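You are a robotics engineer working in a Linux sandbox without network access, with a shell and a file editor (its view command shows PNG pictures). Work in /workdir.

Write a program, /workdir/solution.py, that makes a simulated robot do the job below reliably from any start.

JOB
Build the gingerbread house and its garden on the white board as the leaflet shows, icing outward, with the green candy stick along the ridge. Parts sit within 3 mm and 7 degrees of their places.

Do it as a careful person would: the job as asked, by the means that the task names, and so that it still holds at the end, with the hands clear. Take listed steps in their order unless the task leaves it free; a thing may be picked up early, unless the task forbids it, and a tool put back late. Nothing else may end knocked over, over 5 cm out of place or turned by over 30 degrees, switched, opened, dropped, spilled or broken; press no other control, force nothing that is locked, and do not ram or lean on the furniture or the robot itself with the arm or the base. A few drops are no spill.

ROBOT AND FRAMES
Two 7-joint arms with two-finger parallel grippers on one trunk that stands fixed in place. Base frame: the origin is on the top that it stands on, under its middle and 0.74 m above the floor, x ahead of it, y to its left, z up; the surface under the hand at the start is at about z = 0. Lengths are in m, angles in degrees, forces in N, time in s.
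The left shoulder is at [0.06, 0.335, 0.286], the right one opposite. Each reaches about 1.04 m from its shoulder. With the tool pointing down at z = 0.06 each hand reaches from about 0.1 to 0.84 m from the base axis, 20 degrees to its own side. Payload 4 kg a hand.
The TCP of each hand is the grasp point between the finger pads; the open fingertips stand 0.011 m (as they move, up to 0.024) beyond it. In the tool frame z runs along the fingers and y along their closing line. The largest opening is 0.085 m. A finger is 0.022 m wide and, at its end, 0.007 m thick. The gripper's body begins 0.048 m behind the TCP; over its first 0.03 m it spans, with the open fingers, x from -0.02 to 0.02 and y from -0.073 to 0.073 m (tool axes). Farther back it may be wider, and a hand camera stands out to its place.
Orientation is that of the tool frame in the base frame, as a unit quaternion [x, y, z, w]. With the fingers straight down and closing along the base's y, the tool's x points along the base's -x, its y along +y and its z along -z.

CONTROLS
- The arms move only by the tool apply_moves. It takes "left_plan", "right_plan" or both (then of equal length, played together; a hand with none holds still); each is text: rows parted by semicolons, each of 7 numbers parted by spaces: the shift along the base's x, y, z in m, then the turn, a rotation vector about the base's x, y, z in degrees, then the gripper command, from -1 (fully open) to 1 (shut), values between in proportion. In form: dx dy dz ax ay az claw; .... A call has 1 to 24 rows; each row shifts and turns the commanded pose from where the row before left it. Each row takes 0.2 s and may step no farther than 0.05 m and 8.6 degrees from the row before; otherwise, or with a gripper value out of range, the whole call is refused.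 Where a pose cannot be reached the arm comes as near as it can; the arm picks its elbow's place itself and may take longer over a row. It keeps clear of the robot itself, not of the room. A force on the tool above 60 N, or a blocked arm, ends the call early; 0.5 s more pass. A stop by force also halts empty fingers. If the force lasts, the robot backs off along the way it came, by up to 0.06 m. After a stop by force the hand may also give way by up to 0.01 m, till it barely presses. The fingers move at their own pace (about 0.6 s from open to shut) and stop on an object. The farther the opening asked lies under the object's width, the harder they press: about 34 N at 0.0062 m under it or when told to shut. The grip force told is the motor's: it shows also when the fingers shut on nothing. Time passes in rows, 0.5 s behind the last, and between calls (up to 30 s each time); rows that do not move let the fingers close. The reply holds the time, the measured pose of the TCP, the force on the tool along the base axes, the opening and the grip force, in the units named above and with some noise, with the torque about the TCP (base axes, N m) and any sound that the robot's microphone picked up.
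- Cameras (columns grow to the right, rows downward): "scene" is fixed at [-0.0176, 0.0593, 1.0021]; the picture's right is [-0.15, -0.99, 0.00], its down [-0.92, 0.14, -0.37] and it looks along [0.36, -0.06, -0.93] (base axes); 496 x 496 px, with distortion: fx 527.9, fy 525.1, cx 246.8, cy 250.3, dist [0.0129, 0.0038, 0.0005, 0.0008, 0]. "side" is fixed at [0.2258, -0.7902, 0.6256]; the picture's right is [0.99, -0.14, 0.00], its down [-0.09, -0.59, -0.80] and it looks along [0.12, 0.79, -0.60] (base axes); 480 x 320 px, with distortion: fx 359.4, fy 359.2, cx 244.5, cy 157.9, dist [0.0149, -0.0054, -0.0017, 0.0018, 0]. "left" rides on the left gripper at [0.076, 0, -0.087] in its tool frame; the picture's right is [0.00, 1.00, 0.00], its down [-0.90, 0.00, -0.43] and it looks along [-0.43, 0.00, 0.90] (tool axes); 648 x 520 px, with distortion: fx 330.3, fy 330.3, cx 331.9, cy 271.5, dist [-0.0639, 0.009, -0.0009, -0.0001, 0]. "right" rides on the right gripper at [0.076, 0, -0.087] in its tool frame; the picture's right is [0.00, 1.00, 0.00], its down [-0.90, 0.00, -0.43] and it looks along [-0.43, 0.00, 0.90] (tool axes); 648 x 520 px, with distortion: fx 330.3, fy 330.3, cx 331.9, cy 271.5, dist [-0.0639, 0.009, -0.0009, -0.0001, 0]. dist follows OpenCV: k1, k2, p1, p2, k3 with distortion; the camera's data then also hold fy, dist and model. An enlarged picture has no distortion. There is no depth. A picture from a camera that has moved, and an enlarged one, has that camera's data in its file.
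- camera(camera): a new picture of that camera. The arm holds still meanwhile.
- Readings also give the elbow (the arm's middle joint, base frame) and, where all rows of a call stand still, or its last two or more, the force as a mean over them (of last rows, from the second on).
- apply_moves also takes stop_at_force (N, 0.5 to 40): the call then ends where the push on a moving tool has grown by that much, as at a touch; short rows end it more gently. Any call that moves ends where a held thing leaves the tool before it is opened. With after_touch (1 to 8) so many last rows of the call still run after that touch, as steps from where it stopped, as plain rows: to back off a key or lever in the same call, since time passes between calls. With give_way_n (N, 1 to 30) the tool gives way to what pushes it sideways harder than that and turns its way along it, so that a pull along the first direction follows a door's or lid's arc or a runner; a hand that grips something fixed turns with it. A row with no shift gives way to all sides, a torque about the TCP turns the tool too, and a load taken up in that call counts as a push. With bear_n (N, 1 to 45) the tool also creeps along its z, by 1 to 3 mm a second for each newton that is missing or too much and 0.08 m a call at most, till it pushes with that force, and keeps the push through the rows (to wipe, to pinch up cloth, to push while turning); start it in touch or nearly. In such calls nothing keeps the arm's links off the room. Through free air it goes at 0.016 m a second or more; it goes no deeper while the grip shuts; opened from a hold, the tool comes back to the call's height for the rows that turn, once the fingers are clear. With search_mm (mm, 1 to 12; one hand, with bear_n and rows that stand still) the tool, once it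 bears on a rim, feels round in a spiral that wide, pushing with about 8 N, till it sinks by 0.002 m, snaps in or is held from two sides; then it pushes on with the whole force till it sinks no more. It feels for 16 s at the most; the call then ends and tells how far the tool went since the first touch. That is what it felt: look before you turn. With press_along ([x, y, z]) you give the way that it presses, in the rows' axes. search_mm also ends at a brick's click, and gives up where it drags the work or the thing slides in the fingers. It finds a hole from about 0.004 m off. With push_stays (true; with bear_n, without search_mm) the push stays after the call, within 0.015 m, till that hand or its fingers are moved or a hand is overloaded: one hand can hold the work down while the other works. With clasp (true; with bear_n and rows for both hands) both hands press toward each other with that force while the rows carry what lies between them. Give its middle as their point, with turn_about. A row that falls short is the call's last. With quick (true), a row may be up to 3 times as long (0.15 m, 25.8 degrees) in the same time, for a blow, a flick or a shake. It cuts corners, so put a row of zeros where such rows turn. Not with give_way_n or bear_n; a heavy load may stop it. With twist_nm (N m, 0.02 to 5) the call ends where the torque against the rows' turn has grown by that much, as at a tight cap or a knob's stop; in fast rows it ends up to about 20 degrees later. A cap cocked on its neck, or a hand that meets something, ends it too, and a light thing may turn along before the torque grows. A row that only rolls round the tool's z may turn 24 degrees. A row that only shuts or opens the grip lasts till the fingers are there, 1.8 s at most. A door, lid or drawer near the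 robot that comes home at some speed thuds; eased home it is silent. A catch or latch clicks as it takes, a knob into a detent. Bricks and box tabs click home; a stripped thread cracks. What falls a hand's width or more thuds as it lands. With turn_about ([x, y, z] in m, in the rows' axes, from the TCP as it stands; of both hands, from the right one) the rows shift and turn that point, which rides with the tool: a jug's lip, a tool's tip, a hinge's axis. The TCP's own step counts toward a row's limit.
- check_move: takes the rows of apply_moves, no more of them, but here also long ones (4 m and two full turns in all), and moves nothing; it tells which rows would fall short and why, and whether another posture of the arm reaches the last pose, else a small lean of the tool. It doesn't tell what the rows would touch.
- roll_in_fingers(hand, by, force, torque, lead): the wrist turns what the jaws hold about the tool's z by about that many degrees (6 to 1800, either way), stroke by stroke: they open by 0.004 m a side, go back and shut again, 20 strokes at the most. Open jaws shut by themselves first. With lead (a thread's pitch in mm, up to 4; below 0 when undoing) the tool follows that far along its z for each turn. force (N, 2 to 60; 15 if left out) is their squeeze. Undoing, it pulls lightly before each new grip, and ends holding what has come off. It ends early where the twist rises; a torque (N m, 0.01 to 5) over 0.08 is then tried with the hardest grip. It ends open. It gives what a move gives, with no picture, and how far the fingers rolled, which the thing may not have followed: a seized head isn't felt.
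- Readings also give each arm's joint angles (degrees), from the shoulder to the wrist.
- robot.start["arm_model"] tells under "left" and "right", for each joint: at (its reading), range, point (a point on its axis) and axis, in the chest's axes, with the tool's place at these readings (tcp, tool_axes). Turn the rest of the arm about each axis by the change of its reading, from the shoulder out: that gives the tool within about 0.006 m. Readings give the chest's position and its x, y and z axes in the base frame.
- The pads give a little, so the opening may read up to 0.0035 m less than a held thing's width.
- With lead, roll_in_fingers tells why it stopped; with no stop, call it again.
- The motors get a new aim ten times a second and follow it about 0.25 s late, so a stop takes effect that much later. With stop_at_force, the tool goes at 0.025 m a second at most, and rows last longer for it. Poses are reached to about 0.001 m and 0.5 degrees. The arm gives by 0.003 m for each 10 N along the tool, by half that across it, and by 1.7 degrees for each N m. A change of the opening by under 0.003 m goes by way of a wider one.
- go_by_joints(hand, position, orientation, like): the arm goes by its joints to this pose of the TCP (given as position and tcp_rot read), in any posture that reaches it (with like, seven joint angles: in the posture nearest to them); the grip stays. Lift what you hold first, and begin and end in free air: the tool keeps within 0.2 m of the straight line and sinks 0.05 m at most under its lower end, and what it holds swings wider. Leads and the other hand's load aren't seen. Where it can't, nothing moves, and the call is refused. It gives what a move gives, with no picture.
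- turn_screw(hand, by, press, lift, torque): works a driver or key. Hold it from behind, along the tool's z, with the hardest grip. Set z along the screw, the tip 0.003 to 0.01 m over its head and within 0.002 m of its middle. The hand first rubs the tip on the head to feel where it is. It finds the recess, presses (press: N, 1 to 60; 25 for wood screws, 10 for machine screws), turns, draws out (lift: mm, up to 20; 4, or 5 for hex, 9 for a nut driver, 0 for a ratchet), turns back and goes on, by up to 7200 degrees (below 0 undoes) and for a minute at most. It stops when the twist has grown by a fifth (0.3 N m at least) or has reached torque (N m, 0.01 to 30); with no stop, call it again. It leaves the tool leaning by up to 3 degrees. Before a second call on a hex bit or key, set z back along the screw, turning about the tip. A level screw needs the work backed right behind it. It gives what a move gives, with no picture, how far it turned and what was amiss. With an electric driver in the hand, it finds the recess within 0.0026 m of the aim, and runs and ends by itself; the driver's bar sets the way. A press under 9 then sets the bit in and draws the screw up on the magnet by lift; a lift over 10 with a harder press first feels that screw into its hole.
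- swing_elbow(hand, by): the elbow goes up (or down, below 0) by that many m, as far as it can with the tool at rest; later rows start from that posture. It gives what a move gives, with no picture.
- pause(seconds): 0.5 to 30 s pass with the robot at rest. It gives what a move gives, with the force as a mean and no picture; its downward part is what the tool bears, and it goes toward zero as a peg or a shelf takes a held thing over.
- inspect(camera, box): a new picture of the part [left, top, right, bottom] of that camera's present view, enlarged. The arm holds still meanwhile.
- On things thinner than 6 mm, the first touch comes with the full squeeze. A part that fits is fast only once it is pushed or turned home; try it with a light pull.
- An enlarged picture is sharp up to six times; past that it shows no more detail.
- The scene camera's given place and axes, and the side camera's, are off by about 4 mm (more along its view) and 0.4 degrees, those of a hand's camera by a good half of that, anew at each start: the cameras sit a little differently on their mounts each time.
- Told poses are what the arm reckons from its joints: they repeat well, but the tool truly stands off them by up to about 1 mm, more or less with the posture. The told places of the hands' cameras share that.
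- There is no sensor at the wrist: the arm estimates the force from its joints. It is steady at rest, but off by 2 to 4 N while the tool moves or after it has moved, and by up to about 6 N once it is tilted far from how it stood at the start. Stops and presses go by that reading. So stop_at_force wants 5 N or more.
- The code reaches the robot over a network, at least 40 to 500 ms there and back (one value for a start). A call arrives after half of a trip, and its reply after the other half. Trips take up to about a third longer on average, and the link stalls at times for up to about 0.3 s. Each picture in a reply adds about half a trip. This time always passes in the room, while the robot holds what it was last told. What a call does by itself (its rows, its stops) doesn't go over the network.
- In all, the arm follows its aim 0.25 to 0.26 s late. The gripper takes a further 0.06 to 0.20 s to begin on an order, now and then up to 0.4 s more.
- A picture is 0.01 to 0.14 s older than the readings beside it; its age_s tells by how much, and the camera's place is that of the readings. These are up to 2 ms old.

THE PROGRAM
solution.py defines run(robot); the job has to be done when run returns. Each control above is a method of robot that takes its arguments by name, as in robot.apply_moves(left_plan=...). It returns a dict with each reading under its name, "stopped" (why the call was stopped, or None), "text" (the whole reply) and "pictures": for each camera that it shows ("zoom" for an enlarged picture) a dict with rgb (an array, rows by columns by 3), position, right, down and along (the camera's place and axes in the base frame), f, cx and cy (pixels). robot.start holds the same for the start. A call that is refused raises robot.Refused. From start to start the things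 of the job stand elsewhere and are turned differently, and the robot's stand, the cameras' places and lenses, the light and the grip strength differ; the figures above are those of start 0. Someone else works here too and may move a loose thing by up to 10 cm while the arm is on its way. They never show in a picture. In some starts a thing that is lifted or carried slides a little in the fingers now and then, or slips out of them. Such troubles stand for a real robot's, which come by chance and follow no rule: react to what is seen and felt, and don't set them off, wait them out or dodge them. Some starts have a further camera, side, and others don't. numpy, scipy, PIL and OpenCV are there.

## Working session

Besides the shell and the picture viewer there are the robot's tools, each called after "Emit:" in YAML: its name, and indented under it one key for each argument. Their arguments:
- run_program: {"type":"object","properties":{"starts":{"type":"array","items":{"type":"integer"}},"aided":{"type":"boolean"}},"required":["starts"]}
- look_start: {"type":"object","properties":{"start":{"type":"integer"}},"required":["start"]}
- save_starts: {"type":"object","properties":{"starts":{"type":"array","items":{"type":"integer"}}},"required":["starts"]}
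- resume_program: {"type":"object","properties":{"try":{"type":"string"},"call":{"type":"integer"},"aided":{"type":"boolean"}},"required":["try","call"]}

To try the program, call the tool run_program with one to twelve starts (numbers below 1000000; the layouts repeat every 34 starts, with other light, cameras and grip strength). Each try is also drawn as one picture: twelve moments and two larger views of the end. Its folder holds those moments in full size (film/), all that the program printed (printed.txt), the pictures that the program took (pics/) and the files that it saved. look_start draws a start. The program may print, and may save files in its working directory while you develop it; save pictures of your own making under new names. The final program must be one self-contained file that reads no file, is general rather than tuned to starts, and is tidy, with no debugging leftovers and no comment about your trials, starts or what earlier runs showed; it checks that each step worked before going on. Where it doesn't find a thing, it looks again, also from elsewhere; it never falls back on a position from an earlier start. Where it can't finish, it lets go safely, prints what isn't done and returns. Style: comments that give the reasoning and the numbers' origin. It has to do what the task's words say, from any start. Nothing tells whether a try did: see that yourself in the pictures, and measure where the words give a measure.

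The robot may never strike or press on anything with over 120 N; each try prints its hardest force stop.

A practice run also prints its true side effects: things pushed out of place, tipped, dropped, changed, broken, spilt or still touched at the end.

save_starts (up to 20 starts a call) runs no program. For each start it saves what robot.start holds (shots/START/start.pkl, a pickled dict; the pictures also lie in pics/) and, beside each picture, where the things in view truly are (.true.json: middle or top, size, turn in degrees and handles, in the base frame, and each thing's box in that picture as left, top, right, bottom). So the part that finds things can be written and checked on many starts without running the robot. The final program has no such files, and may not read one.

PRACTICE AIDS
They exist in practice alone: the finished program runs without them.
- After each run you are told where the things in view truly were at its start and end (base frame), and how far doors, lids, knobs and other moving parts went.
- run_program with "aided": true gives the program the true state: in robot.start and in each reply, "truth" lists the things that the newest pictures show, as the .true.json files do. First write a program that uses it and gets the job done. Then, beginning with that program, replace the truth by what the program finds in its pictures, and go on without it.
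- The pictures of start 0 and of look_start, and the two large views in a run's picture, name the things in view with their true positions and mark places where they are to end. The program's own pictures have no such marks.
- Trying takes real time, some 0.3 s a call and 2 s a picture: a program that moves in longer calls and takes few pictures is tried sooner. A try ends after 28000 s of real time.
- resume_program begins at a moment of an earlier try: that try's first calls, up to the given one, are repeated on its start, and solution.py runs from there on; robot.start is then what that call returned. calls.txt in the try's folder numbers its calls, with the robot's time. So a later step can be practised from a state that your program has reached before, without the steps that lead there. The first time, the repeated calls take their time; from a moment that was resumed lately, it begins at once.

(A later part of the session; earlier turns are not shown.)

```bash
cd /workdir; cat src/h_plan.py
```

```text
# ---------------------------------------------------------------- planning

HAND_CAMERA = shift(75.7, 0, -86.7) @ turn(z=90) @ turn(x=-25.5)  # its told place in the tool frame
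HANDS_APART = 12
BACK = 60  # the fingers come in, and leave, straight along their own axis over this distance


class Arm:
    """What is known of one arm: its model, its last readings and what it holds."""

    def __init__(self, name, start):
        chest = pose(np.array(start["chest axes"]).T, 1000 * np.array(start["chest position"]))
        self.name, self.chain, self.load = name, Chain(start["arm_model"][name], chest), None
        self.mount_error, self.bias, self.pictures = np.eye(4), np.zeros(3), 0
        self.claw, self.held_width = -1.0, 0.0
        self.read(start)
        x, y, z = self.chain.shoulder
        self.column = [span((x, y, 0), (x, y, z), 50), span((x, y, z), (x, y, z), 68)]
        # Parked, the hand hangs on the far side of its shoulder, above everything on the table.
        out = flat(x, y, 100 * np.sign(y)) @ shift(280, 0, 450)
        postures, _ = self.chain.postures(np.array([out @ turn(z=a) @ DOWN for a in range(0, 360, 10)]), (0,))
        self.parked = postures[np.abs(postures[:, [0, 2, 4, 6]]).sum(1).argmin()]

    def read(self, reply):
        def value(key):
            return np.array(reply[f"{self.name}_{key}"], float)
        self.T = pose(Rotation.from_quat(value("tcp_rot")).as_matrix(), 1000 * value("position") + self.bias)
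        self.q, self.width, self.force = value("joint angles"), 1000 * float(value("gripper_width")), value("ft_force")
        self.grip = float(value("grasp_force"))

    def follow(self, camera):
        """The told TCP and the told camera can disagree by 2 mm. All is measured by the camera, so that counts."""
        tool, self.pictures = camera @ inv(HAND_CAMERA), self.pictures + 1
        self.bias += (tool - self.T)[:3, 3] / min(self.pictures, 4)
        self.T = tool

    def body(self, q, width, load=None):
        """The solids of the gripper, its load and the two long links, and their poses in each posture."""
        T, points, axes = self.chain.forward(q)
        hand = gripper_boxes(width) + (load.boxes(load.local) if load else [])
        links = [span((0, -20, -self.chain.upper + 170), (0, 20, 0), 60), span((0, -12, 0), (0, 12, self.chain.fore), 55)]
        solids = Solids(hand + links)
        elbows = np.tile(np.eye(4), (len(T), 2, 1, 1))
        along = unit(np.diff(points[:, [1, 3, 5]], axis=1))
        hinge = np.broadcast_to(axes[:, 3:4], along.shape)
        elbows[..., :3, :] = np.stack([np.cross(hinge, along), hinge, along, np.broadcast_to(points[:, 3:4], along.shape)], 3)
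        return solids, np.concatenate([T[:, None] @ solids.T[:-2], elbows @ solids.T[-2:]], 1)

    def boxes(self, q, margin=20):
        """The arm as the other one has to see it; the robot itself keeps some 20 mm between the two."""
        solids, frames = self.body(q, self.width, self.load)
        return list(zip(frames[0], solids.half, solids.radius + margin))

    def spheres(self):
        """Balls along the arm, to tell where it hides the table from a camera."""
        points = self.chain.forward(self.q)[1][0]
        joints = [points[1] * (1, 1, 0), points[1], points[3], points[5], apply(self.T, vec(0, 0, -40))]
        return [(centre, 62) for a, b in zip(joints, joints[1:]) for centre in np.linspace(a, b, 14)]

    def gaps(self, q, fixed, width, load=None):
        solids, frames = self.body(q, width, load)
        return solids.gaps(frames, fixed)

    def easiest(self, tools, count):
        """Up to count postures for each of the tool poses, with the number of the pose that each reaches."""
        q, index = self.chain.postures(tools)
        order = np.lexsort((self.strain(q), index))
        order = order[np.arange(len(order)) - np.searchsorted(index[order], index[order]) < count]
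        q, fine = self.chain.refine(q[order], tools[index[order]])
        fine &= self.chain.slack(q) > 5
        return q[fine], index[order][fine]

    def strain(self, q):
        """A cost for postures near a joint's limit, with the wrist straight or behind the post, or the elbow low."""
        _, points, _ = self.chain.forward(q)
        hinge = unit(np.cross(points[:, 3] - points[:, 1], points[:, 5] - points[:, 1]))
        twisted = (np.abs(q[:, [0, 2, 4]]).max(1) - 110).clip(0) / 30 + (60 - points[:, 5, 0]).clip(0) / 100
        return ((20 - self.chain.slack(q)).clip(0) ** 2 / 100 + (25 - np.abs(q[:, 5])).clip(0) / 12
                + hinge[:, 2] ** 2 + twisted)


def travel(a, b):
    """A cost for going from posture a to posture b."""
    return (np.abs(a - b) * (1, 1, 1, 1, 1, 1, 0.5)).max(-1) / 250


class Stop:
    """One arm at one pose T of a part, with its postures before and after. There it takes the part,
    leaves it at a seat (in the pose place on the seat's base), or offers it to the other arm."""

    def __init__(self, task, arm, grasp, T, cost, before, after, seat=None, place=None):
        self.task, self.arm, self.grasp, self.T, self.seat, self.place = task, arm, grasp, T, seat, place
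        self.cost, self.before, self.after = cost, before, after


def joined(picks, plans):
    """Puts each pick before the best of the plans that begin with the same arm and grasp.

    A plan is a cost and a list of stops. The result is sorted, the cheapest first.
    """
    groups, found = {}, []
    for cost, stops in plans:
        groups.setdefault((stops[0].arm, stops[0].grasp), []).append((cost, stops[0].before, stops))
    groups = {key: [np.array(column) for column in list(zip(*group))[:2]] + [group] for key, group in groups.items()}
    for pick in picks:
        if (pick.arm, pick.grasp) in groups:
            costs, befores, group = groups[pick.arm, pick.grasp]
            costs = costs + travel(pick.after, befores) + pick.cost + pick.grasp.cost + travel(pick.arm.q, pick.before)
            found.append((costs.min(), [pick] + group[costs.argmin()][2]))
    return sorted(found, key=lambda plan: plan[0])


class Room:
    """The two arms, the things on the table and the parts of the kit."""

    def __init__(self, start):
        self.arms = [Arm(name, start) for name in HANDS]
        self.things, self.parts = {}, []
        # What the hands' cameras see of the robot behind the things.
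        self.backdrop = Shape().tube([(-15, 0), (-110, 680)], 25, "room")
        for arm in self.arms:
            self.backdrop.tube([(0, 0), (0, 330)], 48, "room", shift(*arm.chain.shoulder[:2]))
        self.backdrop.finish()
        # Until the things on the table are found, they could be anywhere; the leaflet is the highest.
        self.unknown = [span((-200, -900, 0), (1100, 900, 270))]
        self.setbacks = []  # tool poses at which an arm has failed; they are liked less from then on

    def other(self, arm):
        return self.arms[arm is self.arms[0]]

    def on(self, base):
        return [part for part in self.parts if part.base is base]

    def known(self):
        return list(self.things.values()) + [part for part in self.parts if not part.lost]

    def furniture(self, *without):
        things = [t for t in self.known() if t not in without and t.base not in self.arms]
        robot = POST + self.arms[0].column + self.arms[1].column
        return [TABLE] + robot + self.unknown + [box for thing in things for box in thing.boxes()]

    def frame(self, seat):
        return self.things[seat.base].T if seat.base else np.eye(4)

    def way_out(self, seat):
        """The straight step that frees a part from this seat, or from wherever it lies."""
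        return -(seat.depth + HOVER) * self.frame(seat)[:3, :3] @ seat.way if seat else vec(0, 0, HOVER + 5)

    def stops(self, task, part, poses, choices, seat):
        """All ways to take a part from these poses, or to leave it there, with one of these grasps."""
        fixed, found = Solids(self.furniture(part)), []
        outs = [shift(*d) for d in np.linspace(0, self.way_out(seat), 4)]
        backs = [shift(z=-d) for d in (0, 6, 15, 30, BACK)]
        pairs = list(itertools.product(choices, poses))
        tools = np.array([T @ grasp.T for grasp, T in pairs])
        gaps = np.empty(len(pairs))
        for width in {grasp.width for grasp in choices}:
            these = np.flatnonzero([grasp.width == width for grasp, _ in pairs])
            opening = pairs[these[0]][0].opening(task == "take")
            # The open fingers end where the shut ones will, and come back as they shut.
            sweeps = ((width, outs @ tools[these, None]), (opening, tools[these, None] @ backs))
            each = [(Solids(gripper_boxes(w)), T.reshape(-1, 1, 4, 4)) for w, T in sweeps]
            gaps[these] = np.hstack([s.gaps(T @ s.T, fixed, 6.0).reshape(len(these), -1) for s, T in each]).min(1)
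        free = np.flatnonzero(gaps > 0.5)
        for arm in self.arms if len(free) else ():
            q, index = arm.easiest(tools[free], 3)
            index = free[index]
            (out, fine_out), (back, fine_back) = (arm.chain.refine(q, T, 5) for T in
                                                  (outs[-1] @ tools[index], tools[index] @ backs[-1]))
            ends = (back, q, out)
            costs = np.max([arm.strain(e) for e in ends], 0) + (4 - gaps[index]).clip(0) ** 2 / 8
            fine = fine_out & fine_back & (np.min([arm.chain.slack(e) for e in ends], 0) > 5) & (costs < 5)
            # The gripper was tried above; here it is the links' turn, and the other arm's.
            others = Solids(self.other(arm).boxes(self.other(arm).parked))
            for e in ends:
                if fine.any():
                    solids, frames = arm.body(e[fine], 20)
                    links = Solids(list(zip(solids.T, solids.half, solids.radius))[-2:])
                    fine[fine] = np.minimum(links.gaps(frames[:, -2:], fixed), solids.gaps(frames, others)) > 0
            for T in (T for who, T in self.setbacks if who is arm):
                costs += 2 * (np.abs((tools[index] - T)[:, :3] * (100, 100, 100, 1)).max((1, 2)) < 15)
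            before, after = (back, out) if task == "take" else (out, back)
            found += [Stop(task, arm, *pairs[index[k]], costs[k], before[k], after[k], seat) for k in np.flatnonzero(fine)]
        return found

    def picks(self, part, T, choices, seat):
        poses = [T]
        if part.kind in ROUND:
            poses = spun(T, 12) if abs(T[2, 2]) > 0.7 else [level(T) @ turn(z=roll) for roll in (0, 20, -20)]
        return self.stops("take", part, poses, choices, seat)

    def placings(self, part, seat, poses, choices):
        """Plans that consist of leaving the held part at the seat."""
        over = self.frame(seat) @ shift(*-seat.drop * seat.way)
        stops = self.stops("leave", part, [over @ T for T in poses], choices, seat)
        for stop in stops:
            stop.place = inv(over) @ stop.T
        return [(stop.cost, [stop]) for stop in stops]

    def free_spots(self, part):
        """A spot of the table before each arm that is well clear of everything."""
        spots = np.array([shift(x, y, 0) for x, y, _ in grid(range(150, 520, 40), range(-520, 521, 40), [0])])
        room = Solids([span((0, 0, 0), (0, 0, 100))]).gaps(spots @ shift(z=50), Solids(self.furniture(part)[1:]), 150.0)
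        return [spots[np.argmax(room - np.linalg.norm(spots[:, :2, 3] - (300, y), axis=1) / 4)] for y in (200, -200)]

    def spare_seats(self, part):
        """Where a part can wait to be taken anew: in a free opening or, if it is candy, on the table."""
        seats = openings_for(part.kind)
        for spot in self.free_spots(part) if part.kind in LYING else ():
            poses = [T @ lying for T in spun(spot, 8) for lying in LYING[part.kind]]
            seats.append(Seat("the table", part.kind, poses, 0, drop=2, base=None))
        own = Solids(part.boxes(np.eye(4)))
        for seat in seats:
            others = Solids(self.furniture(part, self.things.get(seat.base))[1:])
            seat.poses = [T for T in seat.poses if own.gaps(self.frame(seat) @ T @ own.T, others)[0] > 8]
        return [seat for seat in seats if seat.poses]

    def regrasps(self, part, plans, choices):
        """Plans that leave the held part at a spare seat, from where one of the given plans takes it on."""
        found, needed = [], list({stops[0].grasp: None for _, stops in plans})
        for seat in self.spare_seats(part) if plans else ():
            for T in seat.poses[:1] if part.kind in ROUND and seat.base else seat.poses:
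                for rest, stops in joined(self.picks(part, self.frame(seat) @ T, needed, seat), plans)[:1]:
                    poses = seat.poses if part.kind in ROUND and seat.base else [T]
                    rest += 3 if seat.base == "board" else 1
                    found += [(cost + rest, first + stops) for cost, first in self.placings(part, seat, poses, choices)]
        return found

    def handovers(self, part, giver, grasp, plans):
        """Plans in which the other hand takes the part out of this one, in free air before the robot."""
        taker, found = self.other(giver), []
        plans = [plan for plan in plans if plan[1][0].arm is taker]
        best = {}
        for cost, stops in plans:
            best[stops[0].grasp] = min(best.get(stops[0].grasp, np.inf), cost + stops[0].grasp.cost)
        giving = Solids([(grasp.T @ T, half, radius) for T, half, radius in gripper_boxes(grasp.opening(False))])
        fixed = Solids(self.furniture(part))
        for second in sorted(best, key=best.get):
            taking = Solids(gripper_boxes(second.opening(True)))
            ways = np.array([second.T @ shift(z=-d) for d in (0, 20, BACK)])
            if taking.gaps(ways[:, None] @ taking.T, giving).min() < HANDS_APART:
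                continue
            # Each wrist is on its own arm's side; the pair can still turn about the line between the two.
            across = unit(second.T[:3, 2] - grasp.T[:3, 2]) * np.sign(giver.chain.shoulder[1])
            ahead = unit(np.cross(across, vec(0.3, 0.5, 0.8)))
            pair = inv(pose(np.c_[ahead, across, np.cross(ahead, across)], part.shape.middle))
            poses = np.array([flat(x, 0, yaw, 320) @ turn(y=pitch) @ pair
                              for x, yaw, pitch in grid((300, 400), (0, 30, -30), range(0, 360, 30))])
            (gives, i), (takes, j) = giver.easiest(poses @ grasp.T, 1), taker.easiest(poses @ second.T, 1)
            both, i, j = np.intersect1d(i, j, return_indices=True)
            gives, takes, poses = gives[i], takes[j], poses[both]
            backs, fine = taker.chain.refine(takes, poses @ ways[-1], 5)
            costs = giver.strain(gives) + np.maximum(taker.strain(takes), taker.strain(backs)) + 1
            for k in np.argsort(costs)[:6]:
                solids, frames = giver.body(gives[k], grasp.width)
                obstacles = Solids(self.furniture(part) + list(zip(frames[0], solids.half, solids.radius)))
                if (fine[k] and solids.gaps(frames, fixed)[0] > 25
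                        and taker.gaps(np.array([takes[k], backs[k]]), obstacles, second.width).min() > HANDS_APART):
                    offer = Stop("offer", giver, grasp, poses[k], 0, gives[k], gives[k])
                    take = Stop("take", taker, second, poses[k], costs[k], backs[k], takes[k])
                    found += [(cost, [offer] + stops) for cost, stops in joined([take], plans)]
                    break
            if len(found) == 3:
                break
        return found

    def plans(self, part, seat):
        """Ever longer plans that bring the part to the seat, as lists with the cheapest first."""
        choices = GRASPS[part.kind]
        if part.base in self.arms:
            arm, held = part.base, Grasp(inv(part.local), part.base.held_width, 0)
            starts, first = [Stop("hold", arm, held, part.T, 0, arm.q, arm.q)], [held]
        else:
            starts = self.picks(part, part.T, choices, part.seat)
            first = list({stop.grasp: None for stop in starts})
        if not starts:
            return
        yield joined(starts, self.placings(part, seat, seat.poses, first))
        ends = self.placings(part, seat, seat.poses, choices)
        yield joined(starts, self.regrasps(part, ends, first))
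        ends += self.regrasps(part, ends, choices)
        best = {(s.arm, s.grasp): None for s in sorted(starts, key=lambda s: s.cost + s.grasp.cost)}
        yield joined(starts, [plan for arm, grasp in list(best)[:6] for plan in self.handovers(part, arm, grasp, ends)])
        yield joined(starts, self.regrasps(part, ends, first))

    def passable(self, part, stops):
        """Whether there are free ways from each stop to the next."""
        postures, offer = {arm: arm.q for arm in self.arms}, None
        for stop in stops:
            arm, other = stop.arm, self.other(stop.arm)
            boxes = self.furniture(part) + other.boxes(offer.after if offer else other.parked)
            try:
                if stop.task == "take":
                    self.route(arm, postures[arm], stop.before, stop.grasp.opening(True), None, boxes + part.boxes(stop.T))
                elif stop.task != "hold":
                    self.route(arm, postures[arm], stop.before, stop.grasp.width, Thing(part.kind, inv(stop.grasp.T)), boxes)
            except Failed:
                return False
            postures, offer = {arm: stop.after, other: other.parked}, stop if stop.task == "offer" else None
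        return True

    def choose(self, parts, seat):
        """The best plan for filling the seat with one of these parts: its cost, the part and the stops.

        A longer plan is only looked for while the shorter ones are awkward.
        """
        options, searches = [], [(part, self.plans(part, seat)) for part in parts]
        for limit in (4, 7, 10, np.inf):
            options += [(cost, part, stops) for part, search in searches for cost, stops in next(search, [])[:5]]
            options.sort(key=lambda option: option[0])
            while options and options[0][0] < limit:
                if self.passable(*options[0][1:]):
                    return options[0]
                options.pop(0)
        raise NoWay("no arm can take it to its place")

    def order(self, seats):
        """The seats of one step, each with the parts to choose from.

        Of two like parts, the first one can be in the way of the second, so all four ways are tried.
        """
        pairs = [(seat, [part for part in self.parts if part.kind == seat.kind]) for seat in seats]
        if len(pairs[0][1]) != 2 or any(part.done or part.lost for part in pairs[0][1]) or len(seats) < 2:
            return pairs
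        options = []
        for two_seats, parts in itertools.product(*(itertools.permutations(two) for two in (seats[:2], pairs[0][1]))):
            before = parts[0].local, parts[0].base
            try:
                cost = self.choose(parts[:1], two_seats[0])[0]
                parts[0].local, parts[0].base = two_seats[0].poses[0], self.things["board"]
                options.append((cost + self.choose(parts[1:], two_seats[1])[0], two_seats, parts))
            except Failed:
                pass
            parts[0].local, parts[0].base = before
        if options:
            _, two_seats, parts = min(options, key=lambda option: option[0])
            pairs[:2] = (two_seats[0], parts[:1]), (two_seats[1], parts)
        return pairs

    def route(self, arm, start, goal, width, load, boxes):
        """Postures to pass, in straight lines of the joints, on a way from start to goal between the boxes."""
        fixed, ends = Solids(boxes), np.array([start, goal])
        tools = arm.chain.forward(ends)[0]
        end_gaps = arm.gaps(ends, fixed, width, load)

        def free(a, b):
            q = np.linspace(a, b, int(np.abs(a - b).max() / 1.5) + 3)
            # 20 mm of room on the way; less close to an end that has less itself.
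            distances = np.linalg.norm(arm.chain.forward(q)[0][:, None, :3, 3] - tools[:, :3, 3], axis=2)
            needed = np.minimum((end_gaps - 1 + 0.1 * distances).min(1), 20)
            return (arm.gaps(q, fixed, width, load) >= needed).all()

        lifts = [shift(z=z) @ shift(*(-back * T[:3, 2])) @ T for T in tools
                 for z, back in ((50, 0), (110, 0), (180, 0), (0, 60), (80, 60))]
        q, good = arm.chain.refine(np.repeat(ends, 5, 0), np.array(lifts), 8)
        nodes, random = np.vstack([ends, q[good & (arm.chain.slack(q) > 3)]]), np.random.default_rng(0)
        blocked, passed = set(), set()
        for spread in (0, 20, 40, 60, 90):
            if spread:
                more = ends[0] + random.random((60, 1)) * (ends[1] - ends[0]) + random.normal(0, spread, (60, 7)) * 0.6
                more = more[(arm.chain.slack(more) > 5) & (arm.chain.forward(more)[0][:, 2, 3] < 550)]
                nodes = np.vstack([nodes, more[arm.gaps(more, fixed, width, load) > 20]]) if len(more) else nodes
            lengths = np.abs(nodes[:, None] - nodes).max(2) + np.linalg.norm(nodes[:, None] - nodes, axis=2) + 10
            for edge in blocked:
                lengths[edge] = lengths[edge[::-1]] = 0
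            for _ in range(150):
                before = dijkstra(lengths, indices=1, return_predecessors=True)[1]
                if before[0] < 0:
                    break
                path = [0]
                while path[-1] != 1:
                    path.append(before[path[-1]])
                for edge in zip(path, path[1:]):
                    if edge not in passed and not free(*nodes[list(edge)]):
                        blocked.add(edge)
                        lengths[edge] = lengths[edge[::-1]] = 0
                        break
                    passed.add(edge)
                else:
                    return nodes[path]
        raise NoWay(f"no free way for the {arm.name} arm")

    def viewpoints(self, arm, points, distance, tilts, liking=None, without=()):
        """Postures from which the hand's camera sees the points past its fingers, with their costs, the best first.

        liking rates the directions of sight from 0 to 1.
        """
        target, other = points.mean(0), self.other(arm)
        back = shift(*-(HAND_CAMERA[:3, 3] + distance * unit(vec(-0.25, 0, 1))))
        tools = np.array([flat(*target[:2], yaw, target[2]) @ turn(y=tilt) @ DOWN @ back
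                          for yaw in range(0, 360, 20) for tilt in tilts])
        eyes, posture = (tools @ HAND_CAMERA)[:, :3, 3], other.q if other.load else other.parked
        # The lines of sight end a little short, so that a thing doesn't hide its own points.
        starts, ends = np.repeat(eyes, len(points), 0), np.tile(points, (len(eyes), 1))
        solids = Solids(self.furniture(*without) + other.boxes(posture, 0))
        hidden = solids.crossed(starts, ends + (300 if self.unknown else 12) * unit(starts - ends))
        merits = (1 - hidden.reshape(len(eyes), -1).mean(1)) * (liking(unit(target - eyes)) if liking else 1)
        q, index = arm.easiest(tools, 2)
        if not len(q):
            return []
        fine = arm.gaps(q, Solids(self.furniture() + other.boxes(posture)), 60, arm.load) > 25
        costs = arm.strain(q) + travel(arm.q, q) + 6 * (1 - merits[index])
        return [(costs[k], q[k]) for k in np.argsort(costs) if fine[k]]

    def showings(self, arm, camera):
        """Postures in which a fixed camera sees the arm's load and the back of one finger, the best first."""
        eye, tools, other = camera.T[:3, 3], [], self.other(arm)
        for point in grid((250, 350, 450), range(-200, 301, 100), (330, 420)):
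            x, y, z = unit(eye - point)
            yaw, rise = np.degrees((np.arctan2(y, x), np.arcsin(z)))
            tools += [flat(*point[:2], yaw + swing - 90, point[2]) @ turn(x=rise - 28) @ turn(y=lean) @ DOWN @ turn(z=flip)
                      for swing, lean, flip in grid((0, 25, -25), (0, 25, -25), (0, 180))]
        points = np.vstack([apply(arm.load.local, arm.load.shape.corners[::9]), (0, 0, finger_tip(arm.width))])
        tools = np.array([T for T in tools if camera.inside(camera.project(apply(T, points)), 20).all()])
        q, index = arm.easiest(tools, 1)
        fine = arm.gaps(q, Solids(self.furniture() + other.boxes(other.parked)), arm.width, arm.load) > 25
        q, index = q[fine], index[fine]
        solids, frames = arm.body(q, arm.width)
        costs, things = arm.strain(q) + travel(arm.q, q), Solids(self.furniture()[1:])
        for k, T in enumerate(tools[index]):
            # Nothing should hide the load, and the plain table should be behind it.
            body, shown = Solids([box for box in zip(frames[k], solids.half, solids.radius) if box[2] > 1]), apply(T, points)
            costs[k] += 8 * body.crossed(np.tile(eye, (len(points), 1)), shown).mean()
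            costs[k] += 3 * things.crossed(shown, camera.on_level(camera.project(shown), 0)).mean()
        return q[np.argsort(costs)]


def level(T):
    """The same lying round part, rolled about its axis so that its x points upward."""
    y = unit(np.cross(T[:3, 2], (0, 0, 1)))
    return pose(np.c_[np.cross(y, T[:3, 2]), y, T[:3, 2]], T[:3, 3])
```

```bash
cd /workdir; cat src/i_hands.py src/j_survey.py
```

```text
# ---------------------------------------------------------------- moving and looking

FINE = (2.5, 1.2, 0.7, 0.5)  # the rounds of a fit that starts within some 3 mm
COARSE = (8, 3, 1.5, 0.8, 0.5)  # and of one that starts within 15 mm


class Hands:
    """The robot's controls, with the room's model kept up to date."""

    def __init__(self, robot):
        self.robot, self.room = robot, Room(robot.start)
        self.scene, self.scene_error = None, np.eye(4)

    def call(self, control, **arguments):
        reply = getattr(self.robot, control)(**arguments)
        for arm in self.room.arms:
            if arm.name + "_position" in reply:
                arm.read(reply)
        left = "left the tool" in (reply.get("stopped") or "")
        for arm in (arm for arm in self.room.arms if arm.load):
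            if left and arm.name + "_plan" in arguments or arm.width < arm.held_width - (0.4 if arm.grip < 1.2 else 2.5):
                arm.load.lose()
                arm.load = None
                raise Failed("it slipped out of the fingers")
            if arm.grip > 15 and arm.load.kind not in LYING and arm.width < 2 * PLATE:
                arm.load.flatten(arm.width - 0.25)
                arm.held_width = arm.width
        return reply

    @staticmethod
    def plan(arm, poses):
        rows = [np.r_[step(a, b) * (0.001, 0.001, 0.001, 1, 1, 1), arm.claw] for a, b in zip(poses, poses[1:])]
        return {arm.name + "_plan": ";".join(" ".join(f"{value:.5f}" for value in row) for row in rows)}

    def play(self, arm, poses, **options):
        """Goes through the poses, a row each; tells why it stopped, if it did."""
        for k in range(0, len(poses) - 1, 24):
            stopped = self.call("apply_moves", **self.plan(arm, poses[k:k + 25]), **options)["stopped"]
            if stopped:
                return stopped
        return None

    def slide(self, arm, *targets, pace=20.0, **options):
        """Goes in straight lines, pace mm a row. Steps count from the measured pose, so errors don't add up."""
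        poses = [arm.T]
        for target in targets:
            start, (distance, angle) = poses[-1], apart(poses[-1], target)
            count = int(max(distance / pace, angle / 5)) + 1
            poses += [moved(start, step(start, target) * (k + 1) / count) for k in range(count)]
        return self.play(arm, poses, **options)

    def fingers(self, arm, opening):
        arm.claw = 1 - 2 * opening / 85
        self.play(arm, [arm.T, arm.T])

    def grip(self, arm, width, soft):
        """Closes on a thing this wide, and tells whether it is there. Candy is hard; gingerbread keeps a dent.

        The fingers press with 3 to 5 N for each mm that they are sent under the thing's width. Sent under
        6 mm they come with the full squeeze, so a plate is held with the 2 to 6 N that 6 mm give.
        """
        opening = arm.width
        for attempt in range(4):
            asked = max(width - 2.6 - 0.7 * attempt, 6.0) if soft and width > 6.2 else max(width - 6, 0)
            if attempt:
                self.fingers(arm, opening)
            self.fingers(arm, asked)
            print(" grip", width, round(arm.width, 1), arm.grip)
            if arm.grip > (2.3 if asked == 6 else 5) or asked == 0:
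                break
        if asked == 6 and arm.grip > 15:
            self.fingers(arm, 0)  # the plate is flattened now, and would fall out of 6 mm
        return max(width - 3.5, 2) < arm.width < width + 2 and arm.grip > 1.5

    def back_off(self, arm):
        """Draws the open fingers straight back, slowly while they are beside the part."""
        self.slide(arm, arm.T @ shift(z=-10), arm.T @ shift(z=-BACK), pace=12)

    def reaches(self, arm, poses):
        """Asks the robot whether it can follow these poses from where it is."""
        chosen = [poses[k] for k in np.unique(np.linspace(0, len(poses) - 1, 25).round().astype(int))]
        try:
            return not self.call("check_move", **self.plan(arm, chosen)).get(f"{arm.name} hand would fall short")
        except self.robot.Refused:
            return False

    def by_joints(self, arm, goal):
        """In pieces of at most 50 degrees, so that the tool stays near the way that was found free."""
        for q in np.linspace(arm.q, goal, int(np.abs(goal - arm.q).max() / 50) + 2)[1:]:
            T = arm.chain.forward(q)[0][0]
            try:
                reply = self.call("go_by_joints", hand=arm.name, position=(T[:3, 3] / 1000).tolist(),
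                                  orientation=Rotation.from_matrix(T[:3, :3]).as_quat().tolist(), like=q.tolist())
            except self.robot.Refused as refusal:
                raise NoWay(f"the {arm.name} arm refused its way: {refusal}")
            if reply["stopped"]:
                raise Failed(f"the {arm.name} arm was stopped: {reply['stopped']}")

    def travel(self, arm, goal, opening=None):
        """Takes the arm to a posture on a free way. The other one is parked first, unless it holds something."""
        other = self.room.other(arm)
        if goal is not arm.parked and not other.load:
            self.park(other)
        if opening and opening < arm.width - 2:
            self.fingers(arm, opening)
        way = self.room.route(arm, arm.q, goal, arm.width, arm.load, self.room.furniture() + other.boxes(other.q))

        # Rows are much faster than go_by_joints. Each leg starts and ends slowly, so no corner is cut.
        postures = [arm.q]
        for a, b in zip(way, way[1:]):
            tools = arm.chain.forward(np.linspace(a, b, 21))[0]
            distance, angle = 20 * np.max([apart(*pair) for pair in zip(tools, tools[1:])], 0)
            count = int(1.3 * max(distance / 48, angle / 8.2)) + 2
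            part = np.arange(1, count + 1) / count
            postures += list(a + (part - 0.28 * np.sin(2 * np.pi * part) / (2 * np.pi))[:, None] * (b - a))
        poses = list(arm.chain.forward(np.array(postures))[0])
        if self.reaches(arm, poses):
            stopped = self.play(arm, poses)
            if stopped:
                raise Failed(f"the {arm.name} arm was stopped: {stopped}")
        else:
            for q in way[1:]:
                self.by_joints(arm, q)
        if not near(arm.T, poses[-1], 8, 3):
            raise Failed(f"the {arm.name} arm fell short")
        if opening and opening > arm.width + 1:
            self.fingers(arm, opening)

    def park(self, arm):
        if not near(arm.T, arm.chain.forward(arm.parked)[0][0], 20, 10):
            self.travel(arm, arm.parked)

    def look(self, source, box=None):
        """A picture from an arm's camera or from a named one; enlarged, if a box is given."""
        name = source if isinstance(source, str) else source.name
        reply = self.call("camera", camera=name) if box is None else self.call("inspect", camera=name, box=box)
        view = View(reply["pictures"][name if box is None else "zoom"], source)
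        if view.arm:
            source.follow(view.T)
            view.T, view.tool, view.width = view.T @ source.mount_error, source.T, source.width
        elif name == "scene":
            view.T = self.scene_error @ view.T
            self.scene = self.scene if box else view
        return view

    def closer(self, view, centre, radius):
        """An enlarged picture of a ball of this radius, by the camera that took the plain view."""
        seen = apply(inv(view.T), centre)
        half = np.minimum(view.f * radius / seen[2] * view.size / view.size[1], view.size / 2)
        middle = np.clip(view.pixels(seen), half, view.size - half)
        return self.look(view.source, [int(value) for value in np.r_[middle - half, middle + half]])

    def visit(self, arms, points, distance, tilts=(0, 15, 30), **wishes):
        """A picture of the points from the camera of one of these arms."""
        options = [(cost, arm, q) for arm in arms
                   for cost, q in self.room.viewpoints(arm, points, distance, tilts, **wishes)[:3]]
        for _, arm, q in sorted(options, key=lambda option: option[0]):
            try:
                self.travel(arm, q)
                return self.look(arm)
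            except NoWay as trouble:
                print(trouble)
        raise NoWay("no arm finds a place to look from")

    def fit(self, views, loose, widths, shaky=(), sigma=()):
        """Fits things to the views and leaves them where they fit best.

        loose lists a thing, a frame on its base, and how far it may shift along and turn about that
        frame's axes (sigmas). The shaky views share an error of their pose, of about sigma; that is fitted
        too, by the finger pads in them.
        """
        things, known = [thing for thing, _, _ in loose], self.room.known()
        tracked = things + [t for t in known if t.base in things and t not in things]
        rest = [t for t in known if t not in tracked]
        before = [thing.local for thing in things]
        grippers = [[(shape(v.width), v.tool) for shape in (finger_pads, finger_bodies)] if v.arm else [] for v in views]
        for view, bodies in zip(views, grippers):
            bodies += [(gripper_shape(arm.width), arm.T) for arm in self.room.arms if arm.load and arm is not view.arm]

        def scene(x, k):
            for i, (thing, frame, _) in enumerate(loose):
                thing.local = frame @ small(x[6 * i:6 * i + 6]) @ inv(frame) @ before[i]
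            seen = inv(views[k].T @ small(x[-6:]) if views[k] in shaky else views[k].T)
            bodies = [(t.shape, t.T) for t in tracked] + grippers[k] + [(t.shape, t.T) for t in rest]
            return [(shape, seen @ T) for shape, T in bodies] + [(self.room.backdrop, seen)]

        sigmas = np.maximum(np.concatenate([s for _, _, s in loose] + [sigma]), 1e-3)
        fit = Fit(views, scene, len(tracked) + bool(shaky), sigmas, widths)
        scene(fit.x, 0)
        fit.of = {thing: fit.support(k) for k, thing in enumerate(tracked)}
        for view in shaky:
            view.T = view.T @ small(fit.x[-6:])
        return fit

    def refit(self, views, loose, least, widths=FINE, **options):
        """Fits one thing and tells how well the pictures support it. Under least, it is left as it was."""
        thing, before = loose[0], loose[0].local
        share, length = self.fit(views, [loose], widths, **options).of[thing]
        support = share * min(length / 25, 1)  # a few stray millimetres of edge prove nothing
        print("  refit", thing.kind, round(share, 2), round(length), step(before, thing.local).round(1))
        if support < least:
            thing.local = before
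        return support
# ---------------------------------------------------------------- finding the things

def standing(thing, spread):
    """A thing on the table, for fit: it may be off by spread mm. The arm errs by 0.5 mm and 0.1 degrees."""
    return thing, thing.local, (spread, spread, 0.6, 0.1, 0.1, spread / 4)


def adrift(part, distance, angle):
    """A part that may be off in any direction."""
    return part, part.local @ shift(*part.shape.middle), (distance,) * 3 + (angle,) * 3


def slotted(part):
    """A part in a slot or hole: 0.5 mm of play lets it shift and lean a little."""
    if part.kind in LYING:
        along = 0.2 if abs(part.T[2, 2]) > 0.7 else 2.0  # nothing holds the stick lengthwise on the ridge
        return part, part.local, (0.4, 0.4, along, 2.0, 2.0, 8.0 * (part.kind == "cane"))
    return part, part.local, (0.4, 0.4, 0.5 if part.kind == "roof" else 0.1, 1.0, 0.1, 0.5)


def gripped(part, distance, angle):
    """A part between the pads: it can slide along them and turn about their closing line. Held by its
    narrow or round sides, it can also rock."""
    closing, rocking = np.abs(part.local[1, :3]), 3.0 if part.base.held_width > 20 else 0.15
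    return (part, pose(part.local[:3, :3], (0, 0, 15)),
            np.r_[0.15 + distance * (1 - closing), rocking + angle * closing])


def outline_points(thing):
    """A dozen points on a thing, to tell how much of it is in sight."""
    corners = thing.shape.corners
    return apply(thing.T, corners[np.linspace(0, len(corners) - 1, 12).astype(int)])


OBLIQUE = (-45, -30, -15, 45, 60, 75)  # tilts of the hand that give a view from 30 to 60 degrees off the vertical


class Survey(Hands):

    def search(self, view):
        pole = [(vec(-15 - 0.14 * z, 0, z), 70 if z < 120 else 25) for z in range(40, 700, 15)]
        return Search(view, pole + [s for arm in self.room.arms if arm is not view.arm for s in arm.spheres()])

    def spot(self, search, thing, last=None):
        """Puts the thing where it fits the picture best, and tells how well; 1 is enough to be sure of it.

        If its last pose is given, it is looked for within the 10 cm by which someone may have moved it.
        """
        leaflet, found = thing.kind == "leaflet", [(0.0, thing.T)]

        def allowed(places):
            yaw = np.radians(places[:, 2])
            normals = np.c_[0.866 * np.sin(yaw), -0.866 * np.cos(yaw), np.full(len(yaw), 0.5)]
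            seen = (unit(search.view.T[:3, 3] - places * (1, 1, 0)) * normals).sum(1) > (0.45 if leaflet else -1)
            if last is None:
                return seen
            return seen & (np.linalg.norm(places[:, :2] - last[:2, 3], axis=1) < 140) & (np.cos(yaw - np.radians(yaw_of(last))) > 0.3)

        for score, place in search.best(probes_for(thing, self.room.on(thing)), 30 if leaflet else 20, 5, allowed):
            thing.put(flat(*place, REST_HEIGHT[thing.kind]))
            support = self.fit([search.view], [standing(thing, 20)], (5, 5, 3, 2, 1)).support()[0]
            found.append((score + 0.5 * support if leaflet else (score + 2 * support) / 2.3, thing.T))
        merit, T = max(found, key=lambda item: item[0])
        thing.put(T)
        return merit

    def overviews(self, distance):
        """Pictures of the table, for as long as more are wanted: the scene camera's, then the hands' from above."""
        for arm in sorted(self.room.arms, key=lambda arm: arm.T[2, 3]):
            if arm.T[2, 3] < 220 and self.reaches(arm, [arm.T, shift(z=70) @ arm.T]):
                self.slide(arm, shift(z=70) @ arm.T)
            self.park(arm)
        yield self.look("scene")
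        for x, y in ((420, 0), (300, 350), (300, -350), (120, 150), (120, -150)):
            try:
                yield self.visit(self.room.arms, vec((x, y, 0)), distance, without=self.room.known())
            except NoWay as trouble:
                print(trouble)

    def find_furniture(self):
        room, away = self.room, flat(5000, 0, 0)
        for kind in ("board", "large rack", "small rack", "leaflet"):
            room.things[kind] = thing = Thing(kind, away)
            room.parts += [Thing(part, T, thing, rack_seat(kind, part, T)) for part, T in RACK_PLACES.get(kind, [])]
        best = {thing: (0.0, away) for thing in room.things.values()}
        for view in self.overviews(560):
            search = self.search(view)
            for thing in sorted(best, key=lambda thing: best[thing][0] < 1):
                if best[thing][0] < 1:
                    best[thing] = max(best[thing], (self.spot(search, thing), thing.T), key=lambda item: item[0])
                    thing.put(best[thing][1])
                    print("found", thing.kind, round(best[thing][0], 2), thing.T[:2, 3].round(), round(yaw_of(thing.T)))
                if best[thing][0] >= 1:
                    search.cover([thing] + room.on(thing))
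            if min(merit for merit, _ in best.values()) >= 1:
                return
        for thing, (merit, _) in best.items():
            if merit < 0.6:
                raise Failed(f"the {thing.kind} can't be found")

    def examine(self, arms, base):
        """Measures the board or a rack from close above. From afar, it looks much the same from both ends."""
        for _ in range(3):
            view, tries = self.visit(arms, base.T[None, :3, 3], 300, without=self.room.parts), []
            for T in spun(base.T, 2):
                base.put(T)
                tries.append((self.fit([view], [standing(base, 10)], (8, 5, 3) + FINE).support()[0], base.T))
            print("examine", base.kind, [round(m, 2) for m, _ in tries])
            support, T = max(tries, key=lambda item: item[0])
            base.put(T)
            if support > 0.65:
                return view
            self.spot(self.search(view), base)
        raise Failed(f"the {base.kind} can't be made out")

    def survey(self):
        room = self.room
        rise = {arm: max(380 - arm.T[2, 3], 0) for arm in room.arms}
        plans = [self.plan(arm, [shift(z=z) @ arm.T for z in np.linspace(0, rise[arm], 6)]) for arm in room.arms]
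        self.call("apply_moves", **plans[0], **plans[1])
        self.find_furniture()
        room.unknown = []

        # Each hand looks at the board and at the nearer rack, which also tells how its camera sits.
        board, racks = room.things["board"], [room.things["large rack"], room.things["small rack"]]
        if sum(np.linalg.norm(a.chain.shoulder - r.T[:3, 3]) - np.linalg.norm(a.chain.shoulder - o.T[:3, 3])
               for a, r, o in zip(room.arms, racks, racks[::-1])) > 0:
            racks.reverse()
        for arm, rack in zip(room.arms, racks):
            views = [self.examine([arm], base) for base in (board, rack)]
            # A hand's camera sits about 2 mm and 0.25 degrees off its told place.
            fit = self.fit(views, [standing(board, 5), standing(rack, 5)], (5, 3) + FINE, views, (2, 2, 2, 0.3, 0.3, 0.3))
            arm.mount_error = small(fit.x[-6:])
            print("calibrated", arm.name, fit.x[-6:].round(2), np.round([fit.of[board][0], fit.of[rack][0]], 2))
        # What the hands have measured shows the scene camera's error, which is twice that.
        loose = [standing(base, 1) for base in [board] + racks] + [standing(room.things["leaflet"], 15)]
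        told = self.scene.T
        fit = self.fit([self.scene], loose, (8, 5, 3, 2, 1), [self.scene], (5, 5, 8, 0.5, 0.5, 0.5))
        self.scene_error = self.scene.T @ inv(told)
        print("scene", fit.x[-6:].round(1), [round(fit.of[t][0], 2) for t in room.things.values()], fit.x[[0, 1, 6, 7, 12, 13, 18, 19]].round(1))
        lollipop = Thing("lollipop", np.eye(4))
        lollipop.lose()
        room.parts.append(lollipop)
        self.find_lollipop(lollipop, next(self.overviews(0)))

    def look_over(self):
        """Clears the scene camera's view, and finds again whatever of the board, racks and leaflet was moved."""
        search, strays = self.search(next(self.overviews(0))), []
        for thing in self.room.things.values():
            old = thing.T
            staying = self.fit([search.view], [standing(thing, 4)], COARSE[1:-1]).support()[0]
            self.spot(search, thing, old)
            support = self.fit([search.view], [standing(thing, 1)], COARSE[2:-1]).support()[0]
            print("over", thing.kind, round(staying, 2), round(support, 2), np.round(apart(old, thing.T)))
            if support > staying - 0.03 and not near(old, thing.T, *((25, 8) if thing.kind == "leaflet" else (9, 3))):
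                strays.append(thing)
            else:
                thing.put(old)
        for thing in strays:
            if thing.kind != "leaflet":
                view = self.visit(self.room.arms, thing.T[None, :3, 3], 300, without=self.room.parts)
                self.refit([view], standing(thing, 8), 0.6, COARSE)

    def locate(self, base, view):
        """Measures the board or a rack anew in a hand's view; the arms' errors differ by 3 mm between postures."""
        if self.refit([view], standing(base, 3), 0.7, COARSE) < 0.7:
            raise Failed(f"the {base.kind} isn't where it was")

    def align(self, view, base):
        """Corrects the view's pose by the board or rack in it, so that it can be used together with others."""
        before = base.local
        self.refit([view], (base, before, (2.5, 2.5, 2, 0.3, 0.3, 0.6)), 0.6, COARSE)
        correction, base.local = before @ inv(base.local), before
        view.T, view.tool = correction @ view.T, correction @ view.tool
        return view

    def find_lollipop(self, part, view):
        """Finds the yellow head, on the table or on a rack, and then the white stick that leaves it."""
        search = self.search(view)
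        for pixel, area in search.blobs("yellow")[:3]:
            base = next((t for t in self.room.things.values() if t.kind != "leaflet" and
                         (np.abs(apply(inv(t.T), view.on_level(pixel, t.T[2, 3] + 13))[:2]) < t.shape.corners.max(0)[:2]).all()), None)
            head = view.on_level(pixel, 13 + (base.T[2, 3] if base else 0))
            if not 0.1 < area / (np.pi * (13 * view.f / apply(inv(view.T), head)[2]) ** 2) < 1.6:
                continue
            if view.f / apply(inv(view.T), head)[2] < 1:
                return self.find_lollipop(part, self.closer(view, head, 110))
            poses = [shift(*head) @ turn(z=yaw) @ turn(y=-tilt) @ shift(z=-67)
                     for tilt in (81, 180) for yaw in range(0, 360, 3)]
            stick = grid([0], [0], range(2, 50, 3))
            along = np.array([apply(T, stick) for T in poses])
            sideways = unit(np.cross(along[:, -1] - along[:, 0], along[:, 0] - view.T[:3, 3]))[:, None]
            light = [np.log(view.colours(view.project(along + d * sideways))[..., 2] + 8) for d in (0, -6, 6)]
            ridge = (light[0] - np.maximum(light[1], light[2])).clip(-0.1, 0.3).mean(1)
            part.put(poses[ridge.argmax()])
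            fit = self.fit([view], [(part, shift(*head), (3, 3, 1, 2, 2, 3))], (3, 1.5, 0.8, 0.5))
            print("lollipop", head.round(), ridge.max().round(2), part.T[:3, 2].round(2), fit.x.round(1), np.round(fit.of[part], 2))
            if fit.of[part][0] > 0.5:
                part.lost = False
                return True
        return False

    def find(self, part):
        if part.kind == "lollipop":
            for view in self.overviews(450):
                if self.find_lollipop(part, view):
                    return
        self.fit([self.closer(self.scene, part.T[:3, 3] * (1, 1, 0), 250)], [standing(self.room.things["board"], 0.01)], (1,))
        raise NoWay("it can't be found")
```

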